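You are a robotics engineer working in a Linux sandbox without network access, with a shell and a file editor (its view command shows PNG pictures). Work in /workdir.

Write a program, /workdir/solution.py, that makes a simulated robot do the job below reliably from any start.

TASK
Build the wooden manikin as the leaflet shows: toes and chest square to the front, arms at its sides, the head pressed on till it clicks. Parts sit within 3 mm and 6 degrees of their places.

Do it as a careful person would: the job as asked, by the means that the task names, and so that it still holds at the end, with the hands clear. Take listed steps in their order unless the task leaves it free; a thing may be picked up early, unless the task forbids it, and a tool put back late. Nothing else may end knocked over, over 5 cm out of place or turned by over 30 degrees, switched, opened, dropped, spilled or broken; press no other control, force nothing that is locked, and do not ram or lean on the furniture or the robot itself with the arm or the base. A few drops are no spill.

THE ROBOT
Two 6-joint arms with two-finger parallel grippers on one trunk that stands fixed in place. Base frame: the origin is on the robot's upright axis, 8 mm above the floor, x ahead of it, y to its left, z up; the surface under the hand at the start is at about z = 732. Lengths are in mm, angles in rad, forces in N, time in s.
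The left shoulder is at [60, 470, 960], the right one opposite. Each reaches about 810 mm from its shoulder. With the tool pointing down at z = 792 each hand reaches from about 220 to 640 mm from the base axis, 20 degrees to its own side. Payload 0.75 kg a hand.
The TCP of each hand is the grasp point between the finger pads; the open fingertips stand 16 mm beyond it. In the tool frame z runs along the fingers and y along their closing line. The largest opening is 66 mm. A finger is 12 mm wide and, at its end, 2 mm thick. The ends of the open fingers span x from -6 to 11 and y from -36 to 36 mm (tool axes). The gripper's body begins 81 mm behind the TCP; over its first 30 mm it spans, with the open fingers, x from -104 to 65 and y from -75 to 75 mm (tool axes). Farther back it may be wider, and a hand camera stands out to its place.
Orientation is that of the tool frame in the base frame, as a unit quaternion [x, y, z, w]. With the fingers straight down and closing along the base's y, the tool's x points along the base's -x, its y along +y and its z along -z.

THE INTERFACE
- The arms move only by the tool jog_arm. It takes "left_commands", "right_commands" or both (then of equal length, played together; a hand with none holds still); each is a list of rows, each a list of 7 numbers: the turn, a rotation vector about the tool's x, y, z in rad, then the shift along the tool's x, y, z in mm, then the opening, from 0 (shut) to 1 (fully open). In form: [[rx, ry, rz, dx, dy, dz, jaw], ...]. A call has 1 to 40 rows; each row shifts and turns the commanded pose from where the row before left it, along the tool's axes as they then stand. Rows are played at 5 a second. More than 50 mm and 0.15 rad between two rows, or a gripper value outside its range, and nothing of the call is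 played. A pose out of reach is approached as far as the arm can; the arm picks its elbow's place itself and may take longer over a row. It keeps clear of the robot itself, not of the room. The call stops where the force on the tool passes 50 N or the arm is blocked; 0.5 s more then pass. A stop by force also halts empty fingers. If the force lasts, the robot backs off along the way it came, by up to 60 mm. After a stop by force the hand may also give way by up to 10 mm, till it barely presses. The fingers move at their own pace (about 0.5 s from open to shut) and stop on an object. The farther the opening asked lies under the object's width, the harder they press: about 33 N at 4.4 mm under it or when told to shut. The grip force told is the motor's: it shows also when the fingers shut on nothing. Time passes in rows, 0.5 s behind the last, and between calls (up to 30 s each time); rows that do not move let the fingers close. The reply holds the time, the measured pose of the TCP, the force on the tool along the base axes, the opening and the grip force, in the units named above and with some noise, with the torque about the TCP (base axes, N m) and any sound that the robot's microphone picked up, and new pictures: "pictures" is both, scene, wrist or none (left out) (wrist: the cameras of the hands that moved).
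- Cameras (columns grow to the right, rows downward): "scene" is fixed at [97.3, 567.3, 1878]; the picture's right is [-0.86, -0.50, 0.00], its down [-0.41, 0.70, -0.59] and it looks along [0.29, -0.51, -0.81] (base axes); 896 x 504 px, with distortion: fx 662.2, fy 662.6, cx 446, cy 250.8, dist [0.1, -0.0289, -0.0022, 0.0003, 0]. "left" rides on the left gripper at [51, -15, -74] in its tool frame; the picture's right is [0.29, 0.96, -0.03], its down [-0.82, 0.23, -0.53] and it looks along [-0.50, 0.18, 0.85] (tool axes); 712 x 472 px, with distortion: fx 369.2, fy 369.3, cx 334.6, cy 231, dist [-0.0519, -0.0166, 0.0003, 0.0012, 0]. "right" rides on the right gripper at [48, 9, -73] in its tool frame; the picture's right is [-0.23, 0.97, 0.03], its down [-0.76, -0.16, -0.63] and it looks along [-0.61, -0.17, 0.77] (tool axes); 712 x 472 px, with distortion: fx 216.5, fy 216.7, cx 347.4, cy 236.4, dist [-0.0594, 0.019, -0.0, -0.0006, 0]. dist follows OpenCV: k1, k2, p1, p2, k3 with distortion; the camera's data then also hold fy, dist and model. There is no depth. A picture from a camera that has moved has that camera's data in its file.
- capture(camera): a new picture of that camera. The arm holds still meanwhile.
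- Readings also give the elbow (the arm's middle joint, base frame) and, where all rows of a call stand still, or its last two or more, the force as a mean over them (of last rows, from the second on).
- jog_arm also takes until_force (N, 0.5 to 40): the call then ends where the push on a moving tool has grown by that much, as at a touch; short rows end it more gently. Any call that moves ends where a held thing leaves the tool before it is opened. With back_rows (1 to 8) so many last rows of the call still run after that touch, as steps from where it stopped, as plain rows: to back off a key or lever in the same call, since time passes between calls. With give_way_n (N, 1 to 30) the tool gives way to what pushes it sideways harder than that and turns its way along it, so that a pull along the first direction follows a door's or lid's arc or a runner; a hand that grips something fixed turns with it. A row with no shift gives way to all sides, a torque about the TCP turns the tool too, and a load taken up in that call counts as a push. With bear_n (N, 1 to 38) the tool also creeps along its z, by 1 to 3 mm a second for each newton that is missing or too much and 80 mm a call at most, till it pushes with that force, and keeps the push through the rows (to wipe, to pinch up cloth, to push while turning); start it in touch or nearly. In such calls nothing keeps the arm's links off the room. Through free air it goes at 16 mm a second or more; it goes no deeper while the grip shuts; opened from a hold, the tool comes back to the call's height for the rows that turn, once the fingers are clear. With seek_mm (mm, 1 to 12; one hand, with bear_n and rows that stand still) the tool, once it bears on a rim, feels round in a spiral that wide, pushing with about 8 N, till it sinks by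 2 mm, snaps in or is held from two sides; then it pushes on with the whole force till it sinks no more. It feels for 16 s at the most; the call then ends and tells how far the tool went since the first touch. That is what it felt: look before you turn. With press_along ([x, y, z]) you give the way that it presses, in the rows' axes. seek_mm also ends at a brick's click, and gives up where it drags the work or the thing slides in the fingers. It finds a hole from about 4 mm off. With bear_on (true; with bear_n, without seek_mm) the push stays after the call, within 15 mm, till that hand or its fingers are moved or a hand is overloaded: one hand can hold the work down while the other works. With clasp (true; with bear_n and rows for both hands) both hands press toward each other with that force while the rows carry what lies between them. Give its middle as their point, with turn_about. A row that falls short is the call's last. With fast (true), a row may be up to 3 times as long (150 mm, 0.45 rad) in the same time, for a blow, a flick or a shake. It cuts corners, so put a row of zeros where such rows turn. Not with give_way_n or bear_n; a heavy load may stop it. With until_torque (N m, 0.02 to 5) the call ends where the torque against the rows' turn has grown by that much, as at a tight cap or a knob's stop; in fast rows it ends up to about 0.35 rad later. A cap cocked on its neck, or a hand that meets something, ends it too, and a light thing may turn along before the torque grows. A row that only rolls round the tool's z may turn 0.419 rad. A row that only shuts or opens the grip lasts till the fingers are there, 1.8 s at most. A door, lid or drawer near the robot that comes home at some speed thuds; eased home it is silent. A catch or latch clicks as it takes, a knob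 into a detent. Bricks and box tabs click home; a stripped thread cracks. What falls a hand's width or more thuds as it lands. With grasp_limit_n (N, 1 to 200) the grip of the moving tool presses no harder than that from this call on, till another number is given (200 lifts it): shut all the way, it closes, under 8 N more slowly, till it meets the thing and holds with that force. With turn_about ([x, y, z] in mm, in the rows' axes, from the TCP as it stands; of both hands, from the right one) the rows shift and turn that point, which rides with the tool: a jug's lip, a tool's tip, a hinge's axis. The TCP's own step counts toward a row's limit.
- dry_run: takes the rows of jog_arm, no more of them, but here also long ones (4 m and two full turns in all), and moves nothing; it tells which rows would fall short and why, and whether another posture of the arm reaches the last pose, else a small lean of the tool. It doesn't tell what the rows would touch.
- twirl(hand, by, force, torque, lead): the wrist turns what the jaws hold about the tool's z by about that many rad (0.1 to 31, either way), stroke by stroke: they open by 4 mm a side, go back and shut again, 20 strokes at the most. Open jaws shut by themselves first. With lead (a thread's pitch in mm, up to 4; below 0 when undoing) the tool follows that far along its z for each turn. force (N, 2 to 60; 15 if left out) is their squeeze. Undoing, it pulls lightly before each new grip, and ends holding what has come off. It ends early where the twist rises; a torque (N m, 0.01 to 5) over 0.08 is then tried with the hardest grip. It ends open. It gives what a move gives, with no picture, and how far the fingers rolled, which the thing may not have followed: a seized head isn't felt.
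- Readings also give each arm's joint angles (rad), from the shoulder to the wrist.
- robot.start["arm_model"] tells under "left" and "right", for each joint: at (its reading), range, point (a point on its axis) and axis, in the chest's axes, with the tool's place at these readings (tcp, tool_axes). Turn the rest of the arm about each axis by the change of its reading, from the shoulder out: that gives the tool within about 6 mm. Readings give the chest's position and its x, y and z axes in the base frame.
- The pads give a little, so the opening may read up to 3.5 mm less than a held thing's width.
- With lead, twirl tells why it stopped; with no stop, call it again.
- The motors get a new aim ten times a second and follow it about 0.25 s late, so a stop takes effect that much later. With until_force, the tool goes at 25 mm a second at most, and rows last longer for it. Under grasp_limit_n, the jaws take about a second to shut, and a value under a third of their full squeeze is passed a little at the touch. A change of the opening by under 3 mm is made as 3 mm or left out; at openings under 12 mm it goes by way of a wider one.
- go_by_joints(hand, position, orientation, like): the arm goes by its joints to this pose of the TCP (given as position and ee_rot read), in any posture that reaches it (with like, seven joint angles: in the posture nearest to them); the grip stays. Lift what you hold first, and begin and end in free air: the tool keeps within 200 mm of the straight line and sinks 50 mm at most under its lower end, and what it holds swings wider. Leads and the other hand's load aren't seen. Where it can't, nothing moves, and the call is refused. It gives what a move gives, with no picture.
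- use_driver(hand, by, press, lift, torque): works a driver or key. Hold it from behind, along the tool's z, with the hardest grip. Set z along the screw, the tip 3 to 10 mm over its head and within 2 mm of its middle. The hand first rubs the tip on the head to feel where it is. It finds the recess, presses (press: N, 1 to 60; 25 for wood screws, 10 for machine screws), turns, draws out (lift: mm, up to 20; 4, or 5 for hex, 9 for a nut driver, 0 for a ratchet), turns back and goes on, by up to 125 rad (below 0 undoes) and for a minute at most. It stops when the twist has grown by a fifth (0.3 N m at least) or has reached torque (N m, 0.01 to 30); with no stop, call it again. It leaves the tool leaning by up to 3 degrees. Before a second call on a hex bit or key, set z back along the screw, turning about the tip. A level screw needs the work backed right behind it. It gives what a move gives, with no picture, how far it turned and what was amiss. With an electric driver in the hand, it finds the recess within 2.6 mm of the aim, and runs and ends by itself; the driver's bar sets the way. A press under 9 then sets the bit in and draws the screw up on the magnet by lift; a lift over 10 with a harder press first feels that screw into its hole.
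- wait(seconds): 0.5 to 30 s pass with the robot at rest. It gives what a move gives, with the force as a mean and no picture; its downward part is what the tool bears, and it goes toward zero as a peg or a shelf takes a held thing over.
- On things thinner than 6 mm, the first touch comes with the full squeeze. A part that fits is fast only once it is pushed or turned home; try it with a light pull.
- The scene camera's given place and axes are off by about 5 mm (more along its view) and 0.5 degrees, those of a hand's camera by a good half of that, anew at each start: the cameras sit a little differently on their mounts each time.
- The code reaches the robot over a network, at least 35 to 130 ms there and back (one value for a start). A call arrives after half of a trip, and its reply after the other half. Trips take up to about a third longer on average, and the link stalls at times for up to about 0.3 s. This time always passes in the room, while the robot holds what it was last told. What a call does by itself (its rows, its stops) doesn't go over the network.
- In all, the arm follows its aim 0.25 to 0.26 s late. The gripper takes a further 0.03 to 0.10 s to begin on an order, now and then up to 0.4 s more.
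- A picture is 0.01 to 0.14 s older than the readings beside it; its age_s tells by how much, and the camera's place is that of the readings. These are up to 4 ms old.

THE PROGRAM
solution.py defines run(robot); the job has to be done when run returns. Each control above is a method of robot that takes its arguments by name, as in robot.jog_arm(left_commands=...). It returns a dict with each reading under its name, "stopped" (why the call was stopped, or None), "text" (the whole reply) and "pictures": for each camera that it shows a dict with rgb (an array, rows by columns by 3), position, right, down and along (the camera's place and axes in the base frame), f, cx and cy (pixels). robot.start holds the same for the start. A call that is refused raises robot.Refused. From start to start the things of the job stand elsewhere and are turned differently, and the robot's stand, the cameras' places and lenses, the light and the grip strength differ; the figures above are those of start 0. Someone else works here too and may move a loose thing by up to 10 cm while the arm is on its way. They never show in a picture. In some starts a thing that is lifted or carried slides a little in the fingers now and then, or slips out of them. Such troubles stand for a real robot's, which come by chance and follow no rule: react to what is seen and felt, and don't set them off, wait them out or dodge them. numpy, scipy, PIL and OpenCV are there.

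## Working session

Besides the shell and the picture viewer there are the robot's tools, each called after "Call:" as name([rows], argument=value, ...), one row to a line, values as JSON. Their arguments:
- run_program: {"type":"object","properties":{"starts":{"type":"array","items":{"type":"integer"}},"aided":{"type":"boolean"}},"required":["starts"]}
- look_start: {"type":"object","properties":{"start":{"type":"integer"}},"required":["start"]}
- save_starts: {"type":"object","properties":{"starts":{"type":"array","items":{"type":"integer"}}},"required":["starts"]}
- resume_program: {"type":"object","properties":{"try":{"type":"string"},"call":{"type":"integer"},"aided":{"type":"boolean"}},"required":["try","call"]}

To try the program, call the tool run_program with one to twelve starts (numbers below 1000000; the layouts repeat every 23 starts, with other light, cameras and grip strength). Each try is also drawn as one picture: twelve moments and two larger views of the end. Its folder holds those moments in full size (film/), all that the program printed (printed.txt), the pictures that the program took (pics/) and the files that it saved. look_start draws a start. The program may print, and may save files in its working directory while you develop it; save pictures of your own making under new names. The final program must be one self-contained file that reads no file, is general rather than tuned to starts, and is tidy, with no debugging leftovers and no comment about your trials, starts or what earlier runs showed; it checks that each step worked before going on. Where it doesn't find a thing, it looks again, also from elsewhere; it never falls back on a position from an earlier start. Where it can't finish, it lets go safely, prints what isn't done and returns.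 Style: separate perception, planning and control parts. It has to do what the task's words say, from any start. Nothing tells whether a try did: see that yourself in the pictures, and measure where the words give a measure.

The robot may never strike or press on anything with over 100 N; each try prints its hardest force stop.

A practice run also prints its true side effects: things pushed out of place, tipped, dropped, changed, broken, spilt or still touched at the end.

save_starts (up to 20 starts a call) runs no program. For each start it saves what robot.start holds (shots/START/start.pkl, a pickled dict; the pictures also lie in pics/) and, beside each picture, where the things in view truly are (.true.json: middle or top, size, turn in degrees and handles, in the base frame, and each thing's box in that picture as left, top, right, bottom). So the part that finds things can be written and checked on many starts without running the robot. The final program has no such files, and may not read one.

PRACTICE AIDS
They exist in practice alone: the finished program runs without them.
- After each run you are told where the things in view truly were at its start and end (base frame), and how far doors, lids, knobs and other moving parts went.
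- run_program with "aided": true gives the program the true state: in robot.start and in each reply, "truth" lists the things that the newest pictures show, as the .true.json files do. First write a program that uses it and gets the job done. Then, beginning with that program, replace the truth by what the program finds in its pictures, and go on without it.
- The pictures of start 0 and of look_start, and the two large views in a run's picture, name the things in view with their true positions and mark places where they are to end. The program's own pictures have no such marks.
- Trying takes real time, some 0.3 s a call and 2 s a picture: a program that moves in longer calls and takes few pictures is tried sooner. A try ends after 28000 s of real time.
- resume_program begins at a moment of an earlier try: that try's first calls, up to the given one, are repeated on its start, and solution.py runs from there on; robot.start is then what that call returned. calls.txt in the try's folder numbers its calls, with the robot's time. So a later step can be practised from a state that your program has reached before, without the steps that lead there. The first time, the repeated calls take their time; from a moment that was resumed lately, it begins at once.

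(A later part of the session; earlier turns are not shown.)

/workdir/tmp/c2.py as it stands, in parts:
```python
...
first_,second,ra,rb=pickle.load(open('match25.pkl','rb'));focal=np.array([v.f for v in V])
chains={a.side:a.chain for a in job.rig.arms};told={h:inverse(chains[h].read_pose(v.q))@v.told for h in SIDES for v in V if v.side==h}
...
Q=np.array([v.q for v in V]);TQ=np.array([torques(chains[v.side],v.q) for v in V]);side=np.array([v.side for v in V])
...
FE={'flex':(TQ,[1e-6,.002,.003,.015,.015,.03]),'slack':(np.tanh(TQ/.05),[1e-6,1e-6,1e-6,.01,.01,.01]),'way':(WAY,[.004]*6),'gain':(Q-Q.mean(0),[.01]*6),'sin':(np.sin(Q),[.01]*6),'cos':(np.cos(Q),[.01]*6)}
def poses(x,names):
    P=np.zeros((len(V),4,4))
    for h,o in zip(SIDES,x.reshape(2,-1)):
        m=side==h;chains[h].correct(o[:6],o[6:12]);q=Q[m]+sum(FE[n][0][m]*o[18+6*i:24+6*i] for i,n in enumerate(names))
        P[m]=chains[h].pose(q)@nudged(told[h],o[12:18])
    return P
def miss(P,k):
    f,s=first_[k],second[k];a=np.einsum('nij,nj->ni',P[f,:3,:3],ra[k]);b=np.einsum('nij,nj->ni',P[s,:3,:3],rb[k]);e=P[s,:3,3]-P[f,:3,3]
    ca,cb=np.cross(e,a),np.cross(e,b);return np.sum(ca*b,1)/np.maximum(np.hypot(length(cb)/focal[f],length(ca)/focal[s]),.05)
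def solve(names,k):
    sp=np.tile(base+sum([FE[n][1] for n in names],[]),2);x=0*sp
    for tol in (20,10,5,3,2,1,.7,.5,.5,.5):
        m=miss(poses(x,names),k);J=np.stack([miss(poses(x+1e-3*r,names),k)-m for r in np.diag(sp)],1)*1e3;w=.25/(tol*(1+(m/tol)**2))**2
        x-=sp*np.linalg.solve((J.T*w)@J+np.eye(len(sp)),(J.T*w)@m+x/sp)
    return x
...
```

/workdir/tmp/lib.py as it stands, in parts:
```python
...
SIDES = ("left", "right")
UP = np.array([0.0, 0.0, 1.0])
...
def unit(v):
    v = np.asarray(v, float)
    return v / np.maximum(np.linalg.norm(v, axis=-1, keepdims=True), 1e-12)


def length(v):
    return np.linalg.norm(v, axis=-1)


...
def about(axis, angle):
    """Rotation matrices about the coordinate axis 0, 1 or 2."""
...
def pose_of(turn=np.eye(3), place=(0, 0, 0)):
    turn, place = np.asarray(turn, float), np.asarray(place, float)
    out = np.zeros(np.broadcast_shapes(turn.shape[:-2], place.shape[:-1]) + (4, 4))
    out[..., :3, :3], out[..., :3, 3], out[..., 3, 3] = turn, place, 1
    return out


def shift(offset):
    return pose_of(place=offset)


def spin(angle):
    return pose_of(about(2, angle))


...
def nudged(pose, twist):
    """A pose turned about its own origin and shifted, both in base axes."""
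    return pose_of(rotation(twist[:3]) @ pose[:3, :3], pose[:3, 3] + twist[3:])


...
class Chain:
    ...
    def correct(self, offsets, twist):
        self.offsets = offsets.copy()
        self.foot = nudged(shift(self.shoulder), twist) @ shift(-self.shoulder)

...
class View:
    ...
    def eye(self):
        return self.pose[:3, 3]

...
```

```bash
cd /workdir/tmp && cat > c4.py <<'EOF'
from c2 import *
import c2
x0=solve([],np.arange(len(second))[::5]);keep=np.flatnonzero(abs(miss(poses(x0,[]),np.arange(len(second))))<2)[::3]
EX={**{k:v[1] for k,v in FE.items()},'len':[2.,2.],'g1':[.005]*3+[2.]*3,'g2':[.005]*3+[2.]*3,'g3':[.005]*3+[2.]*3,'g4':[.005]*3+[2.]*3,'g5':[.005]*3+[2.]*3,'focal':[.01,.01],'pp':[.005,.005],'k1':[.005,.002]}
def model(x,names):
    P=np.zeros((len(V),4,4));A,B=ra[keep].copy(),rb[keep].copy()
    for h,o in zip(SIDES,x.reshape(2,-1)):
        e={};i=18
        for n in names: e[n]=o[i:i+len(EX[n])];i+=len(EX[n])
        m=side==h;c=chains[h];c.correct(o[:6],o[6:12]);q=Q[m]+o[:6]+sum(FE[n][0][m]*e[n] for n in names if n in FE)
        g=lambda n:nudged(np.eye(4),e[n]) if n in e else np.eye(4);L=e.get('len',[0,0]);Y=lambda a:pose_of(about(1,a))
        P[m]=c.foot@shift(c.shoulder)@spin(q[:,0])@g('g1')@Y(q[:,1]+c.crank)@shift(UP*(c.upper+L[0]))@g('g2')@Y(q[:,2]-c.crank)@g('g3')@shift(UP*(c.fore+L[1]))@spin(q[:,3])@g('g4')@Y(q[:,4])@g('g5')@spin(q[:,5])@shift(UP*c.tool)@nudged(told[h],o[12:18])
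        for R,idx in((A,first_[keep]),(B,second[keep])):
            k=m[idx];f=R[k,:2]/R[k,2:];r2=(f*f).sum(1,keepdims=True);kk=e.get('k1',[0,0]);R[k]=unit(np.c_[f*(1+e.get('focal',0)+kk[0]*r2+kk[1]*r2*r2)+e.get('pp',0),np.ones(len(f))])
    f,s=first_[keep],second[keep];a=np.einsum('nij,nj->ni',P[f,:3,:3],A);b=np.einsum('nij,nj->ni',P[s,:3,:3],B);e=P[s,:3,3]-P[f,:3,3]
    ca,cb=np.cross(e,a),np.cross(e,b);return np.sum(ca*b,1)/np.maximum(np.hypot(length(cb)/focal[f],length(ca)/focal[s]),.05)
def sol(names):
    sp=np.tile(base+sum([EX[n] for n in names],[]),2);x=(0*sp).reshape(2,-1);x[:,:18]=x0.reshape(2,-1);x=x.ravel();tol=.4
    for _ in range(4):
        m=model(x,names);J=np.stack([model(x+1e-3*r,names)-m for r in np.diag(sp)],1)*1e3;w=.25/(tol*(1+(m/tol)**2))**2
        x-=sp*np.linalg.solve((J.T*w)@J+np.eye(len(sp)),(J.T*w)@m+x/sp)
    m=model(x,names);print(names,round(np.median(abs(m)),3),round(np.mean(m*m/(m*m+tol*tol)),4),(x/sp).reshape(2,-1)[:,18:].round(2).tolist(),flush=True);return x
if __name__=='__main__':
    for n in [[]]+[[k] for k in EX]: sol(n)
EOF
timeout 570 python3 c4.py
```

```text
[] 0.236 0.3264 [[], []]
['flex'] 0.226 0.3186 [[0.0, 0.0, 0.08, -0.09, -0.06, 0.21], [0.0, 0.06, -0.22, -0.05, -0.02, -0.03]]
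['slack'] 0.23 0.3227 [[0.0, -0.0, -0.0, -0.0, -0.0, 0.06], [0.0, 0.0, -0.0, 0.03, -0.0, 0.02]]
['way'] 0.227 0.3191 [[0.0, 0.03, 0.03, -0.02, 0.0, -0.1], [-0.03, -0.03, -0.01, -0.05, -0.06, 0.0]]
['gain'] 0.226 0.3189 [[0.19, 0.15, 0.1, 0.0, 0.08, -0.0], [-0.21, 0.03, 0.04, 0.08, 0.06, 0.0]]
['sin'] 0.224 0.3179 [[0.15, 0.04, -0.11, -0.03, 0.03, -0.0], [-0.22, -0.02, -0.09, 0.04, 0.0, -0.04]]
['cos'] 0.222 0.3163 [[0.11, -0.05, -0.04, -0.06, -0.09, -0.08], [0.3, 0.2, -0.02, 0.09, -0.12, -0.03]]
['len'] 0.23 0.323 [[0.62, 0.36], [-0.26, -0.05]]
['g1'] 0.225 0.3193 [[-0.06, -0.14, -0.12, 0.46, -0.03, 0.15], [0.15, 0.04, 0.3, -0.64, 0.59, -0.14]]
['g2'] 0.226 0.3189 [[-0.13, -0.1, 0.11, -0.08, -0.03, 0.4], [-0.03, -0.09, 0.12, 0.12, 0.57, -0.24]]
['g3'] 0.226 0.3186 [[0.2, -0.09, 0.01, -0.13, -0.12, -0.08], [0.16, -0.09, -0.12, -0.05, 0.78, -0.04]]
['g4'] 0.23 0.3221 [[0.15, -0.3, 0.01, -0.13, 0.22, -0.07], [0.04, -0.05, -0.12, -0.16, 0.28, -0.05]]
['g5'] 0.228 0.3214 [[0.2, -0.3, -0.1, 0.1, 0.24, 0.48], [-0.15, -0.05, -0.05, -0.14, 0.09, 0.11]]
['focal'] 0.233 0.3256 [[-0.03, -0.05], [-0.09, -0.16]]
['pp'] 0.219 0.3148 [[0.43, 0.2], [0.66, 0.45]]
['k1'] 0.235 0.326 [[0.06, -0.23], [0.19, -0.09]]
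```

```bash
cd /workdir && ls && ls src tmp && wc -l src/*.py && cat build.sh r.sh && cat src/00_head.py src/10_kinematics.py
```

```text
build.sh
old
pics
r.sh
runs
shots
solution.py
src
start0
tmp
src:
00_head.py
10_kinematics.py
20_shapes.py
22_manikin.py
30_views.py
32_fitting.py
34_finding.py
40_planning.py
42_grips.py
50_control.py
52_handling.py
60_job.py
dev.py
e12.py

tmp:
__pycache__
a1.py
a2.py
ba.py
ba1.pkl
ba12.pkl
ba17.pkl
ba2.py
board0.pkl
board13.pkl
board133.pkl
board137.pkl
board14.pkl
board15.pkl
board16.pkl
board2.pkl
board20.pkl
c1.py
c2.py
c3.py
c4.py
dev.py
ed.py
f2.py
fake.py
g1.py
g2.py
g3.py
g4.py
g5.py
g6.py
h1.py
h2.py
h3.py
h4.py
h5.py
h6.py
h7.py
h8.py
h9.py
k2.py
k3.py
k3_0.txt
k3_1.txt
k4.py
k5.py
kfit.py
kin0.py
lib.py
m1.png
match25.pkl
mont.py
o1.txt
o2.txt
p1.py
parts0.pkl
parts13.pkl
parts133.pkl
parts137.pkl
parts14.pkl
parts15.pkl
parts16.pkl
parts2.pkl
parts20.pkl
plot.py
resume.txt
sf.py
t_cal.py
truth.py
v1.py
   144 src/00_head.py
    86 src/10_kinematics.py
   163 src/20_shapes.py
   101 src/22_manikin.py
   168 src/30_views.py
   126 src/32_fitting.py
   322 src/34_finding.py
   121 src/40_planning.py
   326 src/42_grips.py
   248 src/50_control.py
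   146 src/52_handling.py
   161 src/60_job.py
    70 src/dev.py
    20 src/e12.py
  2202 total
#!/bin/bash
# build.sh [extra files...]  -> solution.py ; also lib.py without extras
cd /workdir; cat src/[0-9]*.py > tmp/lib.py; cat src/[0-9]*.py "$@" > solution.py; python3 -c "import ast;ast.parse(open('/workdir/solution.py').read())"
#!/bin/bash
# r.sh RUN CALL : prepare a resume
echo /workdir/runs/$1/ck$2.pkl > /workdir/tmp/resume.txt; ls $(cat /workdir/tmp/resume.txt) >/dev/null; /workdir/build.sh src/dev.py ${@:3}
"""Builds the wooden manikin with two arms.

The program calibrates both arms from their own pictures, finds the board, the plinth and the
parts by fitting their shapes to those pictures, and then threads one part after the other onto
its pin while the free hand watches from the side.

Sections: geometry, kinematics, shapes, perception, planning, control, the job.
Lengths are in mm and angles in rad; a pose is a 4 x 4 matrix in the base frame.
"""
import contextlib
import functools
import itertools
from collections import Counter, namedtuple
from dataclasses import dataclass, replace

import cv2
import numpy as np
from scipy import ndimage
from scipy.spatial import ConvexHull, cKDTree
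from scipy.spatial.transform import Rotation

SIDES = ("left", "right")
UP = np.array([0.0, 0.0, 1.0])
DEG = np.pi / 180


class Trouble(Exception):
    """A step did not work out; the message tells what was seen or felt."""


class NoWay(Trouble):
    """No free way was found, and nothing has moved."""


def first(entry):
    return entry[0]


# ======================================================================================
# Geometry
# ======================================================================================

def unit(v):
    v = np.asarray(v, float)
    return v / np.maximum(np.linalg.norm(v, axis=-1, keepdims=True), 1e-12)


def length(v):
    return np.linalg.norm(v, axis=-1)


def angle_between(a, b):
    return np.arccos(np.clip(np.sum(unit(a) * unit(b), axis=-1), -1, 1))


def wrap(angle, period=2 * np.pi):
    return (angle + period / 2) % period - period / 2


def about(axis, angle):
    """Rotation matrices about the coordinate axis 0, 1 or 2."""
    angle = np.asarray(angle, float)
    i, j = (axis + 1) % 3, (axis + 2) % 3
    out = np.zeros(angle.shape + (3, 3))
    out[..., axis, axis] = 1
    out[..., i, i] = out[..., j, j] = np.cos(angle)
    out[..., j, i] = np.sin(angle)
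    out[..., i, j] = -np.sin(angle)
    return out


def rotation(vector):
    return cv2.Rodrigues(np.array(vector, float))[0]


def rotation_vector(matrix):
    return Rotation.from_matrix(matrix).as_rotvec()


def swing(a, b):
    """The smallest rotation that takes direction a to direction b."""
    return rotation(unit(np.cross(a, b)) * angle_between(a, b))


def pose_of(turn=np.eye(3), place=(0, 0, 0)):
    turn, place = np.asarray(turn, float), np.asarray(place, float)
    out = np.zeros(np.broadcast_shapes(turn.shape[:-2], place.shape[:-1]) + (4, 4))
    out[..., :3, :3], out[..., :3, 3], out[..., 3, 3] = turn, place, 1
    return out


def shift(offset):
    return pose_of(place=offset)


def spin(angle):
    return pose_of(about(2, angle))


def pointing(azimuth, pitch, roll):
    """Tool poses that point along an azimuth and down by a pitch; at roll 0 the camera is below."""
    return pose_of(about(2, azimuth) @ about(1, np.pi / 2 + np.asarray(pitch)) @ about(2, roll))


def combinations_of(*values):
    return [column.ravel() for column in np.meshgrid(*values, indexing="ij")]


def full_turn(count):
    return np.arange(count) * 2 * np.pi / count


def inverse(pose):
    back = np.swapaxes(pose[..., :3, :3], -1, -2)
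    return pose_of(back, -(back @ pose[..., :3, 3:])[..., 0])


def apply(pose, points):
    """Points given in a pose's frame, in the outer frame; a stack of poses gives a stack."""
    if pose.ndim == 2:
        return points @ pose[:3, :3].T + pose[:3, 3]
    return points @ np.swapaxes(pose[..., :3, :3], -1, -2) + pose[..., None, :3, 3]


def nudged(pose, twist):
    """A pose turned about its own origin and shifted, both in base axes."""
    return pose_of(rotation(twist[:3]) @ pose[:3, :3], pose[:3, 3] + twist[3:])


def twist_between(start, end):
    return np.r_[rotation_vector(end[:3, :3] @ start[:3, :3].T), end[:3, 3] - start[:3, 3]]


def heading(pose):
    return np.arctan2(pose[1, 0], pose[0, 0])


def straight_line(start, end, step, turn=0.05):
    """Poses from just after start to end, at most one step and one turn apart."""
    twist = twist_between(start, end)
    count = max(1, int(np.ceil(max(length(twist[3:]) / step, length(twist[:3]) / turn))))
    return np.array([nudged(start, twist * (k + 1) / count) for k in range(count)])


# ======================================================================================
# Kinematics
# ======================================================================================

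class Chain:
    """One arm: waist, shoulder, elbow and a three-joint wrist.

    Joint values are those that the motors read. The true angles differ from them by constant
    offsets, and the arm's foot stands a little off its place. The calibration finds both;
    "read" poses leave them out, as the robot itself does.
    """
    MOTORS = [0, 1, 3, 4, 5, 6]

    def __init__(self, model, chest):
        points = np.array(model["point"], float) + chest
        hand = np.sign(model["axis"][0][2])
        self.signs = np.array([hand, 1, 1, hand, 1, hand])
        self.low, self.high = np.sort(np.array(model["range"])[self.MOTORS].T * self.signs, axis=0)
        self.shoulder = points[1]
        self.upper = length(points[3] - points[1])
        self.fore = length(points[5] - points[3])
        self.tool = length(np.array(model["tcp"]) + chest - points[5])
        self.crank = model["at"][3] - angle_between(points[3] - points[1], points[5] - points[3])
        self.offsets, self.foot = np.zeros(6), np.eye(4)

    def correct(self, offsets, twist):
        self.offsets = offsets.copy()
        self.foot = nudged(shift(self.shoulder), twist) @ shift(-self.shoulder)

    def from_reading(self, angles):
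        return np.array(angles, float)[self.MOTORS] * self.signs

    def to_reading(self, q):
        return np.insert(q * self.signs, 2, 0.0).tolist()

    def read_frames(self, q):
        """Upper arm, forearm and tool; each link reaches along its frame's z."""
        waist = about(2, q[..., 0])
        upper, fore = waist @ about(1, q[..., 1] + self.crank), waist @ about(1, q[..., 1] + q[..., 2])
        tool = fore @ about(2, q[..., 3]) @ about(1, q[..., 4]) @ about(2, q[..., 5])
        elbow = self.shoulder + self.upper * upper[..., 2]
        tcp = elbow + self.fore * fore[..., 2] + self.tool * tool[..., 2]
        return pose_of(upper, self.shoulder), pose_of(fore, elbow), pose_of(tool, tcp)

    def frames(self, q):
        return [self.foot @ frame for frame in self.read_frames(q + self.offsets)]

    def read_pose(self, q):
        return self.read_frames(q)[2]

    def pose(self, q):
        return self.foot @ self.read_pose(q + self.offsets)

    def jacobian(self, q, point=(0, 0, 0)):
        """Turn of the tool and shift of a point in the tool's frame, for each joint (6 x 6)."""
        _, fore, tool = self.read_frames(q)
        wrist = apply(fore, UP * self.fore)
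        axes = np.array([UP, fore[:3, 1], fore[:3, 1], fore[:3, 2], (fore @ spin(q[3]))[:3, 1], tool[:3, 2]])
        pivots = np.array([self.shoulder, self.shoulder, fore[:3, 3], wrist, wrist, wrist])
        return np.vstack([axes.T, np.cross(axes, apply(tool, np.asarray(point)) - pivots).T])

    def solve_read(self, pose):
        """Joint values for read poses, elbow up and wrist bent forward; NaN if out of reach."""
        wrist = pose[..., :3, 3] - self.tool * pose[..., :3, 2] - self.shoulder
        cosine = (length(wrist) ** 2 - self.upper ** 2 - self.fore ** 2) / (2 * self.upper * self.fore)
        fold = np.where(np.abs(cosine) < 1, np.arccos(np.clip(cosine, -1, 1)), np.nan)
        waist = np.arctan2(wrist[..., 1], wrist[..., 0])
        shoulder = (np.arctan2(length(wrist[..., :2]), wrist[..., 2]) - self.crank
                    - np.arctan2(self.fore * np.sin(fold), self.upper + self.fore * np.cos(fold)))
        elbow = fold + self.crank
        rest = np.swapaxes(about(2, waist) @ about(1, shoulder + elbow), -1, -2) @ pose[..., :3, :3]
        return np.stack([waist, shoulder, elbow,
                         np.arctan2(rest[..., 1, 2], rest[..., 0, 2]),
                         np.arccos(np.clip(rest[..., 2, 2], -1, 1)),
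                         np.arctan2(rest[..., 2, 1], -rest[..., 2, 0])], axis=-1)

    def solve(self, pose):
        return self.solve_read(inverse(self.foot) @ pose) - self.offsets

    def within_limits(self, q, margin=0.06):
        """Whether joints are in range, with elbow and wrist bent and the wrist off the waist's axis."""
        stretched = (q[..., 2] < self.crank + 0.2 + margin) | (q[..., 4] < 0.17 + margin)
        out = self.upper * np.sin(q[..., 1] + self.crank) + self.fore * np.sin(q[..., 1] + q[..., 2])
        return np.all((q > self.low + margin) & (q < self.high - margin), axis=-1) & ~stretched & (out > 120 + 200 * margin)
```

```bash
cd /workdir && cat src/20_shapes.py src/22_manikin.py
```

```text
# ======================================================================================
# Shapes
# ======================================================================================

class Solid:
    """A convex body."""

    def __init__(self, corners):
        self.hull = hull = ConvexHull(corners)
        self.corners = hull.points[hull.vertices]
        planes = np.unique(hull.equations.round(4), axis=0)
        self.normals, self.levels = planes[:, :3], planes[:, 3]
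        self.middle = (self.corners.min(axis=0) + self.corners.max(axis=0)) / 2
        self.radius = length(self.corners - self.middle).max()

    def moved(self, pose):
        return Solid(apply(pose, self.corners))

    def distance(self, points):
        """How far points are outside; near edges it tells a little less than the truth."""
        return (points @ self.normals.T + self.levels).max(axis=-1)

    def hides(self, eye, points, margin):
        """Which points lie in or behind the body, grown by a margin, as seen from the eye."""
        rays = points - eye
        along = np.clip(rays @ (self.middle - eye) / np.sum(rays * rays, axis=-1), 0, 1)
        near = length(eye + along[:, None] * rays - self.middle) < self.radius + 2 * abs(margin)
        if near.any():
            slope = rays[near] @ self.normals.T + 1e-12
            crossing = (margin - self.normals @ eye - self.levels) / slope
            enters = np.where(slope < 0, crossing, 0).max(axis=1, initial=0)
            near[near] = enters < np.where(slope > 0, crossing, 1).min(axis=1, initial=1)
        return near

    def skin(self, spacing):
        """Points all over the surface."""
        points = [self.corners]
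        for a, b, c in self.hull.points[self.hull.simplices]:
            steps = np.linspace(0, 1, 2 + int(1.5 * length([a - b, b - c, c - a]).max() / spacing))
            u, v = combinations_of(steps, steps)
            points.append((a + np.outer(u, b - a) + np.outer(v, c - a))[u + v < 1.001])
        return thinned(np.concatenate(points), spacing)

    def edges(self, spacing):
        """Rows of a point on an edge, the edge's direction and the normals of its two faces."""
        hull = self.hull
        face, corner = np.nonzero(hull.neighbors > np.arange(len(hull.neighbors))[:, None])
        start, end = (hull.points[hull.simplices[face, (corner + k) % 3]] for k in (1, 2))
        one, other = hull.equations[face, :3], hull.equations[hull.neighbors[face, corner], :3]
        count = np.where(angle_between(one, other) > 0.01, np.ceil(length(end - start) / spacing), 0).astype(int)
        edge = np.repeat(np.arange(len(count)), count)
        share = (np.arange(len(edge)) - (np.cumsum(count) - count)[edge] + 0.5) / count[edge]
        return np.stack([start[edge] + share[:, None] * (end - start)[edge], unit(end - start)[edge],
                         one[edge], other[edge]], axis=1)


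class Shape:
    """Convex solids, and marks on their upward faces as rows of a point and a direction."""

    def __init__(self, solids, marks, spacing):
        self.solids, self.marks, self.spacing = solids, marks, spacing
        self.corners = np.concatenate([solid.corners for solid in solids])

    def distance(self, points):
        return np.min([solid.distance(points) for solid in self.solids], axis=0)

    def edges(self):
        """The solids' edges, less those buried in a neighbour."""
        rows = np.concatenate([solid.edges(self.spacing) for solid in self.solids])
        return rows[self.distance(rows[:, 0] + 0.3 * unit(rows[:, 2] + rows[:, 3])) > 0.05]

    def skin(self):
        return np.concatenate([solid.skin(1.5 * self.spacing) for solid in self.solids])

    def layer(self, inner, outer, step):
        """Points of a grid whose distance from the surface lies in the given range."""
        low, high = self.corners.min(axis=0) - outer, self.corners.max(axis=0) + outer
        grid = np.array(combinations_of(*(np.arange(a, b, step) for a, b in zip(low, high)))).T
        grid += (low + high) / 2 - grid.mean(axis=0)
        distance = self.distance(grid)
        return grid[(distance > inner) & (distance < outer)]

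    def filling(self):
        return self.layer(-np.inf, 0.0, 2.0)

    def outline(self, eye):
        """Points of the outline and the marks that an eye sees, and directions across them."""
        facing = np.einsum("ni,nki->nk", self.edges[:, 0] - eye, self.edges[:, 2:])
        rim = self.edges[facing[:, 0] * facing[:, 1] < 0]
        marks = self.marks[unit(eye - self.marks[:, 0])[:, 2] > 0.35]
        points, along = np.concatenate([rim[:, :2], marks]).swapaxes(0, 1)
        rays = unit(points - eye)
        across = np.cross(along, rays)
        keep, across = length(across) > 0.3, unit(across)
        probes = np.concatenate([rim[:, 0] + 0.5 * unit(rim[:, 2] + rim[:, 3]) + 4 * rays[:len(rim)], marks[:, 0] + 0.3 * UP])
        for solid in self.solids:
            keep &= ~solid.hides(eye, probes, 0.0)
        return points[keep], across[keep]


def thinned(points, spacing):
    return points[np.unique(np.floor(points / spacing) @ [1, 1e4, 1e8], return_index=True)[1]]


@functools.lru_cache(maxsize=256)
def coarse_skin(solid):
    return solid.skin(4.0 if solid.radius < 65 else 12.0)


def block(x, y, z):
    return Solid(np.array(list(itertools.product(x, y, z)), float))


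def turned(profile, x=0.0, y=0.0, oval=1.0, sides=24):
    """The convex pieces of a lathe-turned body, from its radii at rising heights."""
    heights, radii = np.array(list(profile.items()), float).T
    rings = np.stack([x + oval * np.outer(radii, np.cos(full_turn(sides))),
                      y + np.outer(radii, np.sin(full_turn(sides))), np.outer(heights, np.ones(sides))], axis=-1)
    waists = 1 + np.flatnonzero(np.diff(np.diff(radii) / np.diff(heights)) > 1e-6)
    return [Solid(rings[low:high + 1].reshape(-1, 3)) for low, high in itertools.pairwise([0, *waists, len(rings)])]


def loop(corners, count):
    """Marks along a closed line, so many to each of its sides."""
    corners = np.array(corners, float)
    sides = np.roll(corners, -1, axis=0) - corners
    return np.concatenate([np.stack([corners + (k + 0.5) / count * sides, unit(sides)], axis=1) for k in range(count)])


FULL_OPENING = 66.0
FINGER_SECTIONS = [((-1.5, 9.5), (0, 2), 15.5), ((-16, 18), (1, 19), -20), ((-23, 28), (1.3, 24), -34),
                   ((-28, 29), (2, 26), -48), ((-22, 22), (2, 25), -73)]
PALM = [block((-27, 24), (-76, 76), (-100, -72)), block((-115, -30), (-25, 25), (-142, -90)),
        block((-38, 20), (-34, 34), (-140, -85)), block((-38, 38), (-38, 38), (-232, -136))]
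LINK = [block((-45, 45), (-45, 45), (z, z + 120)) for z in (-50, 70, 190)]


@functools.lru_cache(maxsize=None)
def fingers(width):
    return [Solid(np.array([(x, side * (width / 2 + y), z) for xs, ys, z in FINGER_SECTIONS for x in xs for y in ys]))
            for side in (1, -1)]


def between_fingers(points):
    """Which points, given in the tool's frame, closing fingers would meet."""
    spans, _, heights = (np.array(column[::-1]) for column in zip(*FINGER_SECTIONS))
    low, high = (np.interp(points[:, 2], heights, edge) for edge in spans.T)
    return (points[:, 0] > low) & (points[:, 0] < high) & (points[:, 2] < heights[-1])


@functools.lru_cache(maxsize=None)
def camera_housing(x, y, z):
    return block((20, x + 16), (y - 14, y + 14), (z - 24, z + 6))


def hand_back(mount):
    """The hand without its fingers, in the tool's frame."""
    return PALM + [camera_housing(*mount[:3, 3].round())]


# The kit at its usual size. A part's frame lies at the lower mouth of its bore, with z along the
# bore and the figure's front towards -y.
HEIGHT = {"plinth": 17.3, "shin": 56.0, "thigh": 58.0, "hip": 32.7, "waist": 14.85, "chest": 48.0, "arm": 14.5}
ROD_TOP, LEG_SPREAD, SPINE_TOP = 147.0, 11.65, 107.5
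SHOULDER_SPREAD, SHOULDER_SEAT, SHOULDER_TOP = 29.5, 28.5, 45.0
BOARD = (250.0, 135.0, 10.0)
POSTS, POST_SEAT, POST_TOP = [(-215, 90), (180, 70)], 120.0, 136.0
PEGS = [(-60, 60), (40, 60), (105, 50), (-162, 40), (-138, 40), (-190, -70), (-120, -70), (120, -70), (190, -70)]
LABEL = [(x, y, HEIGHT["plinth"]) for x, y in ((-20.5, -35), (20.5, -35), (20.5, -48.5), (-20.5, -48.5))]
ROUND_PARTS = ("thigh", "waist", "head")


def pin(low, high, x=0.0, y=0.0):
    return turned({low: 1.8, high - 2: 1.8, high: 0.9}, x, y, sides=12)


def kit_solids():
    disc = turned({0: 62, 12.5: 62, HEIGHT["plinth"]: 55}, sides=32)
    foot = [(side * (x - bevel), y + bevel, z) for side in (1, -1) for x, y in ((6.3, -5), (7.8, -21.5), (4.3, -31.7))
            for z, bevel in ((0, 0), (6, 0), (7.7, 1.3))]
    limb = (turned({-82: 2.5, -81: 3.3, -56: 5.4, -49.3: 4, -45.5: 5, -42: 3.8, -40: 4.7, -7: 6.1, 7: 5.3, 11: 2.3}, sides=16)
            + turned({-101.4: 1.6, -92: 5.4, -86: 5.2, -82: 3.6}, oval=0.53, sides=16))
    slant = shift([12.1, 0, 0]) @ pose_of(about(1, -4 * DEG))
    return {
        "board": ([block((-BOARD[0], BOARD[0]), (-BOARD[1], BOARD[1]), (-1, BOARD[2] - 1))]
                  + [turned({BOARD[2]: 3.5, POST_SEAT: 3.5}, x, y, sides=12)[0] for x, y in POSTS]),
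        "disc": disc,
        "plinth": disc + pin(17, ROD_TOP, LEG_SPREAD) + pin(17, ROD_TOP, -LEG_SPREAD),
        "shin": turned({0: 7.3, 7: 7.3, 13: 5.4, 40: 8.2, 56: 6.3})[::-1] + [Solid(np.array(foot))],
        "thigh": turned({0: 4.5, 2: 6.5, 5: 7.5, 8: 7, 10.4: 6, 10.5: 7.4, 46: 10.6, 58: 8})[::-1],
        "hip": turned({0: 13.3, 8: 14.9, 20: 13.3, 31.5: 9.8, 32.7: 8}, oval=1.6) + pin(32, SPINE_TOP),
        "waist": turned({0: 7.5, 3: 9.8, 7.4: 10.75, 11.85: 9.8, 14.85: 7.5}),
        "chest": (turned({0: 9.3, 30: 13.3, 40: 14, 45: 11.3, 48: 5.3}, oval=1.5) + [block((-33, 33), (-4, 4), (26, SHOULDER_SEAT))]
                  + pin(28, SHOULDER_TOP, SHOULDER_SPREAD) + pin(28, SHOULDER_TOP, -SHOULDER_SPREAD)),
        "arm": turned({0: 4.9, 3.7: 7.1, 7.25: 7.35, 10.5: 7, 14.5: 4.5}) + [solid.moved(slant) for solid in limb],
        "head": turned({0: 5.6, 9: 5.6, 15: 9.3, 25: 12, 32: 12.8, 38: 10.5, 42: 6.5, 44: 2})[::-1],
    }


KIT = kit_solids()


@functools.lru_cache(maxsize=None)
def kit_shape(name, scale):
    marks = np.zeros((0, 2, 3))
    if name == "plinth":
        marks = loop(LABEL, 10)
    elif name in HEIGHT and name != "hip":
        marks = loop(about(2, full_turn(12)) @ [2.4, 0, HEIGHT[name]], 1)
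    return Shape([Solid(solid.corners * scale) for solid in KIT[name]], marks * [[scale], [1]],
                 12.0 if name == "board" else 2.0)


@functools.lru_cache(maxsize=None)
def resting_poses(name, scale):
    """The ways in which a part can rest on the plane z = 0, with its weight over the origin."""
    shape = kit_shape(name, scale)
    hull, weight = Solid(shape.corners), shape.filling.mean(axis=0)
    heights = -(hull.normals @ weight + hull.levels)
    steady = hull.distance(weight + hull.normals * heights[:, None]) < 0.02
    downs = [-UP] * (name != "arm")
    for down in hull.normals[steady & (heights < 30)][np.argsort(heights[steady & (heights < 30)])]:
        if name in ROUND_PARTS:
            down = np.array([length(down[:2]), 0, -abs(down[2]) if name == "waist" else down[2]])
        if all(angle_between(down, other) > 0.5 for other in downs):
            downs.append(down)
    turns = [swing(down + [1e-6, 0, 0], -UP) for down in downs]
    return [pose_of(turn, [*-(turn @ weight)[:2], -(shape.corners @ turn[2]).min()]) for turn in turns]


@dataclass(eq=False)
class Thing:
    """A thing of the kit and where it is.

    So many points of its outline were last in sight, and the pictures bore out such a share of them.
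    """
    name: str
    scale: float
    pose: np.ndarray
    support: float = 0.0
    in_sight: int = 0

    @property
    def shape(self):
        return kit_shape(self.name, self.scale)

    @property
    def middle(self):
        return apply(self.pose, self.shape.solids[0].middle)

    def at(self, *point):
        """The thing's frame, moved to a point that is given at the kit's usual size."""
        return self.pose @ shift(np.multiply(point, self.scale))

    def adjust(self, change):
        pivot = shift(self.middle)
        self.pose = (nudged(pivot, change[:6]) @ inverse(pivot) @ self.pose
                     @ shift(-change[6] * self.shape.solids[0].middle))
        self.scale *= 1 + change[6]
```

```bash
cd /workdir && cat src/30_views.py src/32_fitting.py
```

```text
# ======================================================================================
# Perception: pictures and calibration
# ======================================================================================

class View:
    """A picture with its lens and the pose from which it was taken."""

    def __init__(self, picture, side, q=None, width=None):
        self.rgb = np.ascontiguousarray(picture["rgb"], np.uint8)
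        self.side, self.q, self.width = side, q, width
        self.f = float(picture["f"])
        self.focal = np.array([self.f, picture.get("fy", self.f)])
        self.centre = np.array([picture["cx"], picture["cy"]], float)
        self.dist = np.array(picture.get("dist", np.zeros(5)), float)
        axes = np.array([picture["right"], picture["down"], picture["along"]], float).T
        self.told = pose_of(Rotation.from_matrix(axes).as_matrix(), picture["position"])
        self.pose, self.tool = self.told, None
        self.other_hand = []

    def place_on(self, chain, mount):
        self.tool = chain.pose(self.q)
        self.pose = self.tool @ mount

    @property
    def hands(self):
        """The robot's parts that may cover something, as pose, solids and a margin."""
        return [(self.tool, fingers(round(self.width)), 1.5)] + self.other_hand

    @property
    def eye(self):
        return self.pose[:3, 3]

    def to_pixels(self, local):
        """Pixels of points in the camera's frame; points beside or behind it land far outside."""
        flat = local[..., :2] / np.maximum(local[..., 2:], 1e-3)
        x, y = flat[..., 0], flat[..., 1]
        r2 = np.minimum(x * x + y * y, self.widest ** 2)
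        k1, k2, p1, p2, k3 = self.dist.tolist()
        radial = 1 + r2 * (k1 + r2 * (k2 + r2 * k3))
        skew = np.clip(2 * (p1 * y + p2 * x), -0.05, 0.05)
        bent = np.stack([x * (radial + skew) + p2 * r2, y * (radial + skew) + p1 * r2], axis=-1)
        return np.clip(bent * self.focal.astype(bent.dtype) + self.centre.astype(bent.dtype), -3e4, 3e4)

    def lens_table(self):
        """Undistorted and distorted radii, as far as the lens model rises."""
        radius = np.linspace(0, 4, 2001)
        k1, k2, _, _, k3 = self.dist
        bent = radius * (1 + k1 * radius ** 2 + k2 * radius ** 4 + k3 * radius ** 6)
        count = np.argmax(np.r_[np.diff(bent) < 0.25 * radius[1], True]) + 1
        return radius[:count], bent[:count]

    @property
    def widest(self):
        return float(self.lens_table[0][-1])

    def project(self, points):
        return self.to_pixels(apply(inverse(self.pose).astype(points.dtype), points))

    def local_rays(self, pixels):
        bent = (np.asarray(pixels, float) - self.centre) / self.focal
        radius, table = self.lens_table
        wanted = bent
        for _ in range(3):
            flat = unit(wanted) * np.interp(length(wanted), table, radius)[..., None]
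            rays = np.concatenate([flat, np.ones_like(flat[..., :1])], axis=-1)
            wanted = wanted + bent - (self.to_pixels(rays) - self.centre) / self.focal
        return unit(rays)

    def rays(self, pixels):
        return self.local_rays(pixels) @ self.pose[:3, :3].T

    def shows(self, pixels, border=3):
        """Which pixels lie inside the picture, where the lens model holds."""
        rows, columns = self.rgb.shape[:2]
        inside = np.all((pixels >= border) & (pixels < [columns - border, rows - border]), axis=-1)
        return inside & (length((pixels - self.centre) / self.focal) < 0.97 * self.lens_table[1][-1])


def find_features(view):
    """Rays and descriptors of the picture's corners and blobs, leaving out the black robot."""
    bright = cv2.erode((cv2.blur(view.rgb.max(axis=2), (5, 5)) > 75).astype(np.uint8), np.ones((3, 3)))
    robot = cv2.morphologyEx(1 - bright, cv2.MORPH_OPEN, np.ones((17, 17)))
    sift = cv2.SIFT_create(1000, contrastThreshold=0.025, enable_precise_upscale=True)
    keys, codes = sift.detectAndCompute(cv2.cvtColor(view.rgb, cv2.COLOR_RGB2GRAY),
                                        1 - cv2.dilate(robot, np.ones((13, 13))))
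    if len(keys) < 2:
        return np.zeros((0, 3)), np.zeros((0, 128), np.float32)
    pixels = np.array([key.pt for key in keys])
    keep = view.shows(pixels)
    return view.local_rays(pixels[keep]), np.sqrt(codes / codes.sum(axis=1, keepdims=True))[keep]


def match_views(views):
    """For features seen twice: the two views' numbers and the rays in each camera's frame."""
    features = [find_features(view) for view in views]
    found = []
    for i, j in itertools.combinations(range(len(views)), 2):
        likeness = features[i][1] @ features[j][1].T
        if min(likeness.shape) < 2:
            continue
        own, partner = np.arange(len(likeness)), likeness.argmax(axis=1)
        best, mutual = likeness[own, partner], likeness.argmax(axis=0)[partner] == own
        likeness[own, partner] = 0
        good = mutual & (1 - best < 0.55 * (1 - likeness.max(axis=1)))
        if good.sum() >= 12:
            found.append((np.full(good.sum(), i), np.full(good.sum(), j),
                          features[i][0][good], features[j][0][partner[good]]))
    if not found:
        raise Trouble("the pictures share no features")
    return [np.concatenate(column) for column in zip(*found)]


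def calibrate(views, chains):
    """Finds the arms' errors and the cameras' mounts at which the rays to each feature meet.

    Corrects the chains and the views' poses. Returns the mounts and the features' places.
    """
    first, second, rays_a, rays_b = match_views(views)
    focal = np.array([view.f for view in views])
    told = {}
    for side, chain in chains.items():
        mounts = np.array([inverse(chain.read_pose(v.q)) @ v.told for v in views if v.side == side])
        told[side] = pose_of(Rotation.from_matrix(mounts[:, :3, :3]).mean().as_matrix(), mounts[:, :3, 3].mean(axis=0))
    spread = np.tile([0.02, 0.012, 0.015, 0.07, 0.025, 0.07] + ([0.004] * 3 + [3.0] * 3) * 2, len(chains))

    def mounts_for(values):
        return {side: nudged(told[side], own[12:]) for side, own in zip(chains, values.reshape(-1, 18))}

    def lines(values):
        mounts = mounts_for(values)
        for chain, own in zip(chains.values(), values.reshape(-1, 18)):
            chain.correct(own[:6], own[6:12])
        for view in views:
            view.place_on(chains[view.side], mounts[view.side])
        poses = np.array([view.pose for view in views])
        return (poses[first, :3, 3], np.einsum("nij,nj->ni", poses[first, :3, :3], rays_a),
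                poses[second, :3, 3], np.einsum("nij,nj->ni", poses[second, :3, :3], rays_b))

    def misses(values):
        eye_a, a, eye_b, b = lines(values)
        across_a, across_b = np.cross(eye_b - eye_a, a), np.cross(eye_b - eye_a, b)
        scale = np.hypot(length(across_b) / focal[first], length(across_a) / focal[second])
        return np.sum(across_a * b, axis=1) / np.maximum(scale, 0.05)

    values = np.zeros(len(spread))
    for tolerance in (20, 10, 5, 3, 2, 1, 0.7, 0.5, 0.5, 0.5, 0.5):
        miss = misses(values)
        slope = np.stack([misses(values + 1e-3 * row) - miss for row in np.diag(spread)], axis=1) * 1e3
        weight = 0.25 / (tolerance * (1 + (miss / tolerance) ** 2)) ** 2
        values -= spread * np.linalg.solve((slope.T * weight) @ slope + np.eye(len(spread)),
                                           (slope.T * weight) @ miss + values / spread)
    meeting = np.abs(misses(values)) < 0.5
    if meeting.mean() < 0.3:
        raise Trouble("the pictures do not agree on the arms' calibration")
    return mounts_for(values), landmarks(*(part[meeting] for part in lines(values)))


def landmarks(eye_a, a, eye_b, b):
    """Places at which several well-spread pairs of rays meet."""
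    normal = np.cross(a, b)
    reach = np.sum(np.cross(eye_b - eye_a, b) * normal, axis=1) / np.maximum(length(normal) ** 2, 1e-9)
    points = (eye_a + reach[:, None] * a)[(length(normal) > 0.15) & (reach > 100) & (reach < 1200)]
    _, cell, count = np.unique(np.floor(points / 8), axis=0, return_inverse=True, return_counts=True)
    means = np.stack([np.bincount(cell, column) / count for column in points.T], axis=1)
    return means[count >= 4]


# ======================================================================================
# Perception: fitting shapes to pictures
# ======================================================================================

def sample(image, pixels, smooth=cv2.INTER_LINEAR):
    return cv2.remap(image, pixels.astype(np.float32), None, smooth, borderMode=cv2.BORDER_REPLICATE)


def hidden(eye, points, bodies):
    """Which points an eye can't see for the bodies, given as pose, solids and a margin."""
    covered = np.zeros(len(points), bool)
    for pose, solids, margin in bodies:
        back = inverse(pose)
        local_eye, local_points = apply(back, eye), apply(back, points)
        for solid in solids:
            covered |= solid.hides(local_eye, local_points, margin)
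    return covered


def find_edges(view, points, outward, reach):
    """Looks across an outline for edges that run along it.

    Gives for each point the offsets and strengths of the four best edges, and a pixel's size.
    """
    pixels = view.project(points)
    across = (view.project(points + 0.1 * outward) - pixels) * 10
    along = unit(view.project(points + 0.1 * np.cross(outward, unit(points - view.eye))) - pixels)
    count = int(np.clip(2 * reach * np.median(length(across)), 6, 40))
    offsets = np.linspace(-reach, reach, 2 * count + 1)
    lines = pixels[:, None] + offsets[:, None] * across[:, None]
    (left, top), (right, bottom) = np.maximum(lines.min(axis=(0, 1)) - 6, 0).astype(int), lines.max(axis=(0, 1)).astype(int) + 7
    image = cv2.GaussianBlur(view.rgb[top:bottom, left:right].astype(np.float32), (5, 5), 0.7)
    lines -= [left, top]
    span = np.maximum(0.8, 0.7 * length(across) * reach / count)[:, None, None]

    def contrast(direction):
        ahead, behind = (sample(image, lines + way * span * direction[:, None], cv2.INTER_CUBIC) for way in (1, -1))
        grey = (ahead - behind).mean(axis=2)
        return np.hypot(grey, 1.5 * length(ahead - behind - grey[..., None])) / (40 + ahead.mean(axis=(1, 2)))[:, None]

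    rise = contrast(along[:, ::-1] * [1, -1])
    before, here, after = rise[:, :-2], rise[:, 1:-1], rise[:, 2:]
    clean = np.maximum(here - contrast(along)[:, 1:-1], 0) * ((here > before) & (here >= after))
    places = offsets[1:-1] + reach / count * (after - before) / np.maximum(2 * (2 * here - before - after), 1e-9) * (clean > 0)
    best = np.argsort(-clean, axis=1)[:, :4]
    strength = np.take_along_axis(clean, best, axis=1)
    return np.take_along_axis(places, best, axis=1), strength ** 2 / (strength ** 2 + 0.04 ** 2), 1 / length(across)


def doubt(tilt=0.0, turn=0.0, aside=0.0, height=0.0, size=0.0):
    """How far a thing may be off in each of its seven unknowns."""
    return np.array([tilt, tilt, turn, aside, aside, height, size])


def outline_evidence(things, views, others, reach):
    """The edges near the things' outlines, and how each unknown would move these outlines.

    After the things' own unknowns come a small shift for each view and a shift of the other arm
    against the arm that took the first view.
    """
    rows, own = [], 7 * len(things)
    for v, view in enumerate(views):
        for t, thing in enumerate(things):
            points, outward = thing.shape.outline(apply(inverse(thing.pose), view.eye))
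            points, outward = apply(thing.pose, points), outward @ thing.pose[:3, :3].T
            keep = view.shows(view.project(points), 5)
            cover = [(one.pose, one.shape.solids, 0.0) for one in (*things, *others) if one is not thing]
            keep[keep] = ~hidden(view.eye, (points + 1.5 * unit(view.eye - points))[keep], view.hands + cover)
            if keep.sum() >= 5:
                levers, outward = points[keep] - thing.middle, outward[keep]
                effect = np.zeros((len(levers), own + 3 * len(views) + 3))
                effect[:, 7 * t:7 * t + 7] = np.c_[np.cross(levers, outward), outward, np.sum(levers * outward, axis=1)]
                effect[:, own + 3 * v:own + 3 * v + 3] = outward
                effect[:, -3:] = outward * (view.side != views[0].side)
                rows.append((np.full(len(levers), t), effect, *find_edges(view, points[keep], outward, reach)))
    return [np.concatenate(column) for column in zip(*rows)]


def fit(doubts, views, others=(), reaches=(5.0, 2.0)):
    """Moves things, given with their doubts, till their outlines lie on edges in the views.

    Notes each one's support. The other things only count as covering them.
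    """
    things, own = list(doubts), 7 * len(doubts)
    spread = np.r_[np.ravel(list(doubts.values())), np.full(3 * len(views), 0.35), np.full(3, 0.8)]
    total, chance = np.zeros(len(spread)), np.random.default_rng(0)
    for reach in reaches:
        for thing in things:
            thing.support, thing.in_sight = 0.0, 0
        evidence = outline_evidence(things, views, [one for one in others if one not in doubts], reach)
        if not evidence:
            return
        owner, effect, offsets, strength, pixel = evidence
        effect, sharp = effect * spread, np.hypot(0.5 * pixel, 0.3)
        guesses = np.zeros((1 if reach < 3 else 16, len(spread)))
        guesses[1:, :own] = chance.normal(size=(len(guesses) - 1, own))
        for blur in np.linspace(0.3 * reach, 0, 8).tolist() + [0, 0]:
            width = np.hypot(sharp, blur)
            match = strength * np.exp(-0.5 * ((offsets - (guesses @ effect.T)[..., None]) / width[:, None]) ** 2)
            share = 0.3 * match / ((0.1 + match.sum(axis=2)) * width ** 2)[..., None]
            guesses = np.array([np.linalg.solve((effect.T * one.sum(axis=1)) @ effect + np.eye(len(spread)),
                                                (one * offsets).sum(axis=1) @ effect - total) for one in share])
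        best = np.argmax(0.3 * np.log(0.1 + match.sum(axis=2)).sum(axis=1) - 0.5 * length(guesses + total) ** 2)
        total[:own] += guesses[best, :own]
        for t, thing in enumerate(things):
            thing.adjust((guesses[best] * spread)[7 * t:7 * t + 7])
            thing.in_sight = np.sum(owner == t)
            thing.support = match[best, owner == t].max(axis=1).sum() / max(thing.in_sight, 20)


def fit_from(poses, thing, spread, views, others):
    """Fits a thing from each of several poses and keeps the result that is borne out best."""
    twins = [replace(thing, pose=pose) for pose in poses]
    for twin in twins:
        fit({twin: spread}, views, [one for one in others if one is not thing])
    best = max(twins, key=lambda twin: twin.support * twin.in_sight / (twin.in_sight + 10))
    thing.pose, thing.support, thing.in_sight = best.pose, best.support, best.in_sight


def is_gone(thing, views, others):
    """Whether the views show clearly that a thing is not where it was."""
    twin = replace(thing)
    fit_from([thing.pose], twin, doubt(0.01, 0.03, 1.0, 0.5), views, [one for one in others if one is not thing])
    return twin.in_sight > 40 and twin.support < 0.3
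```

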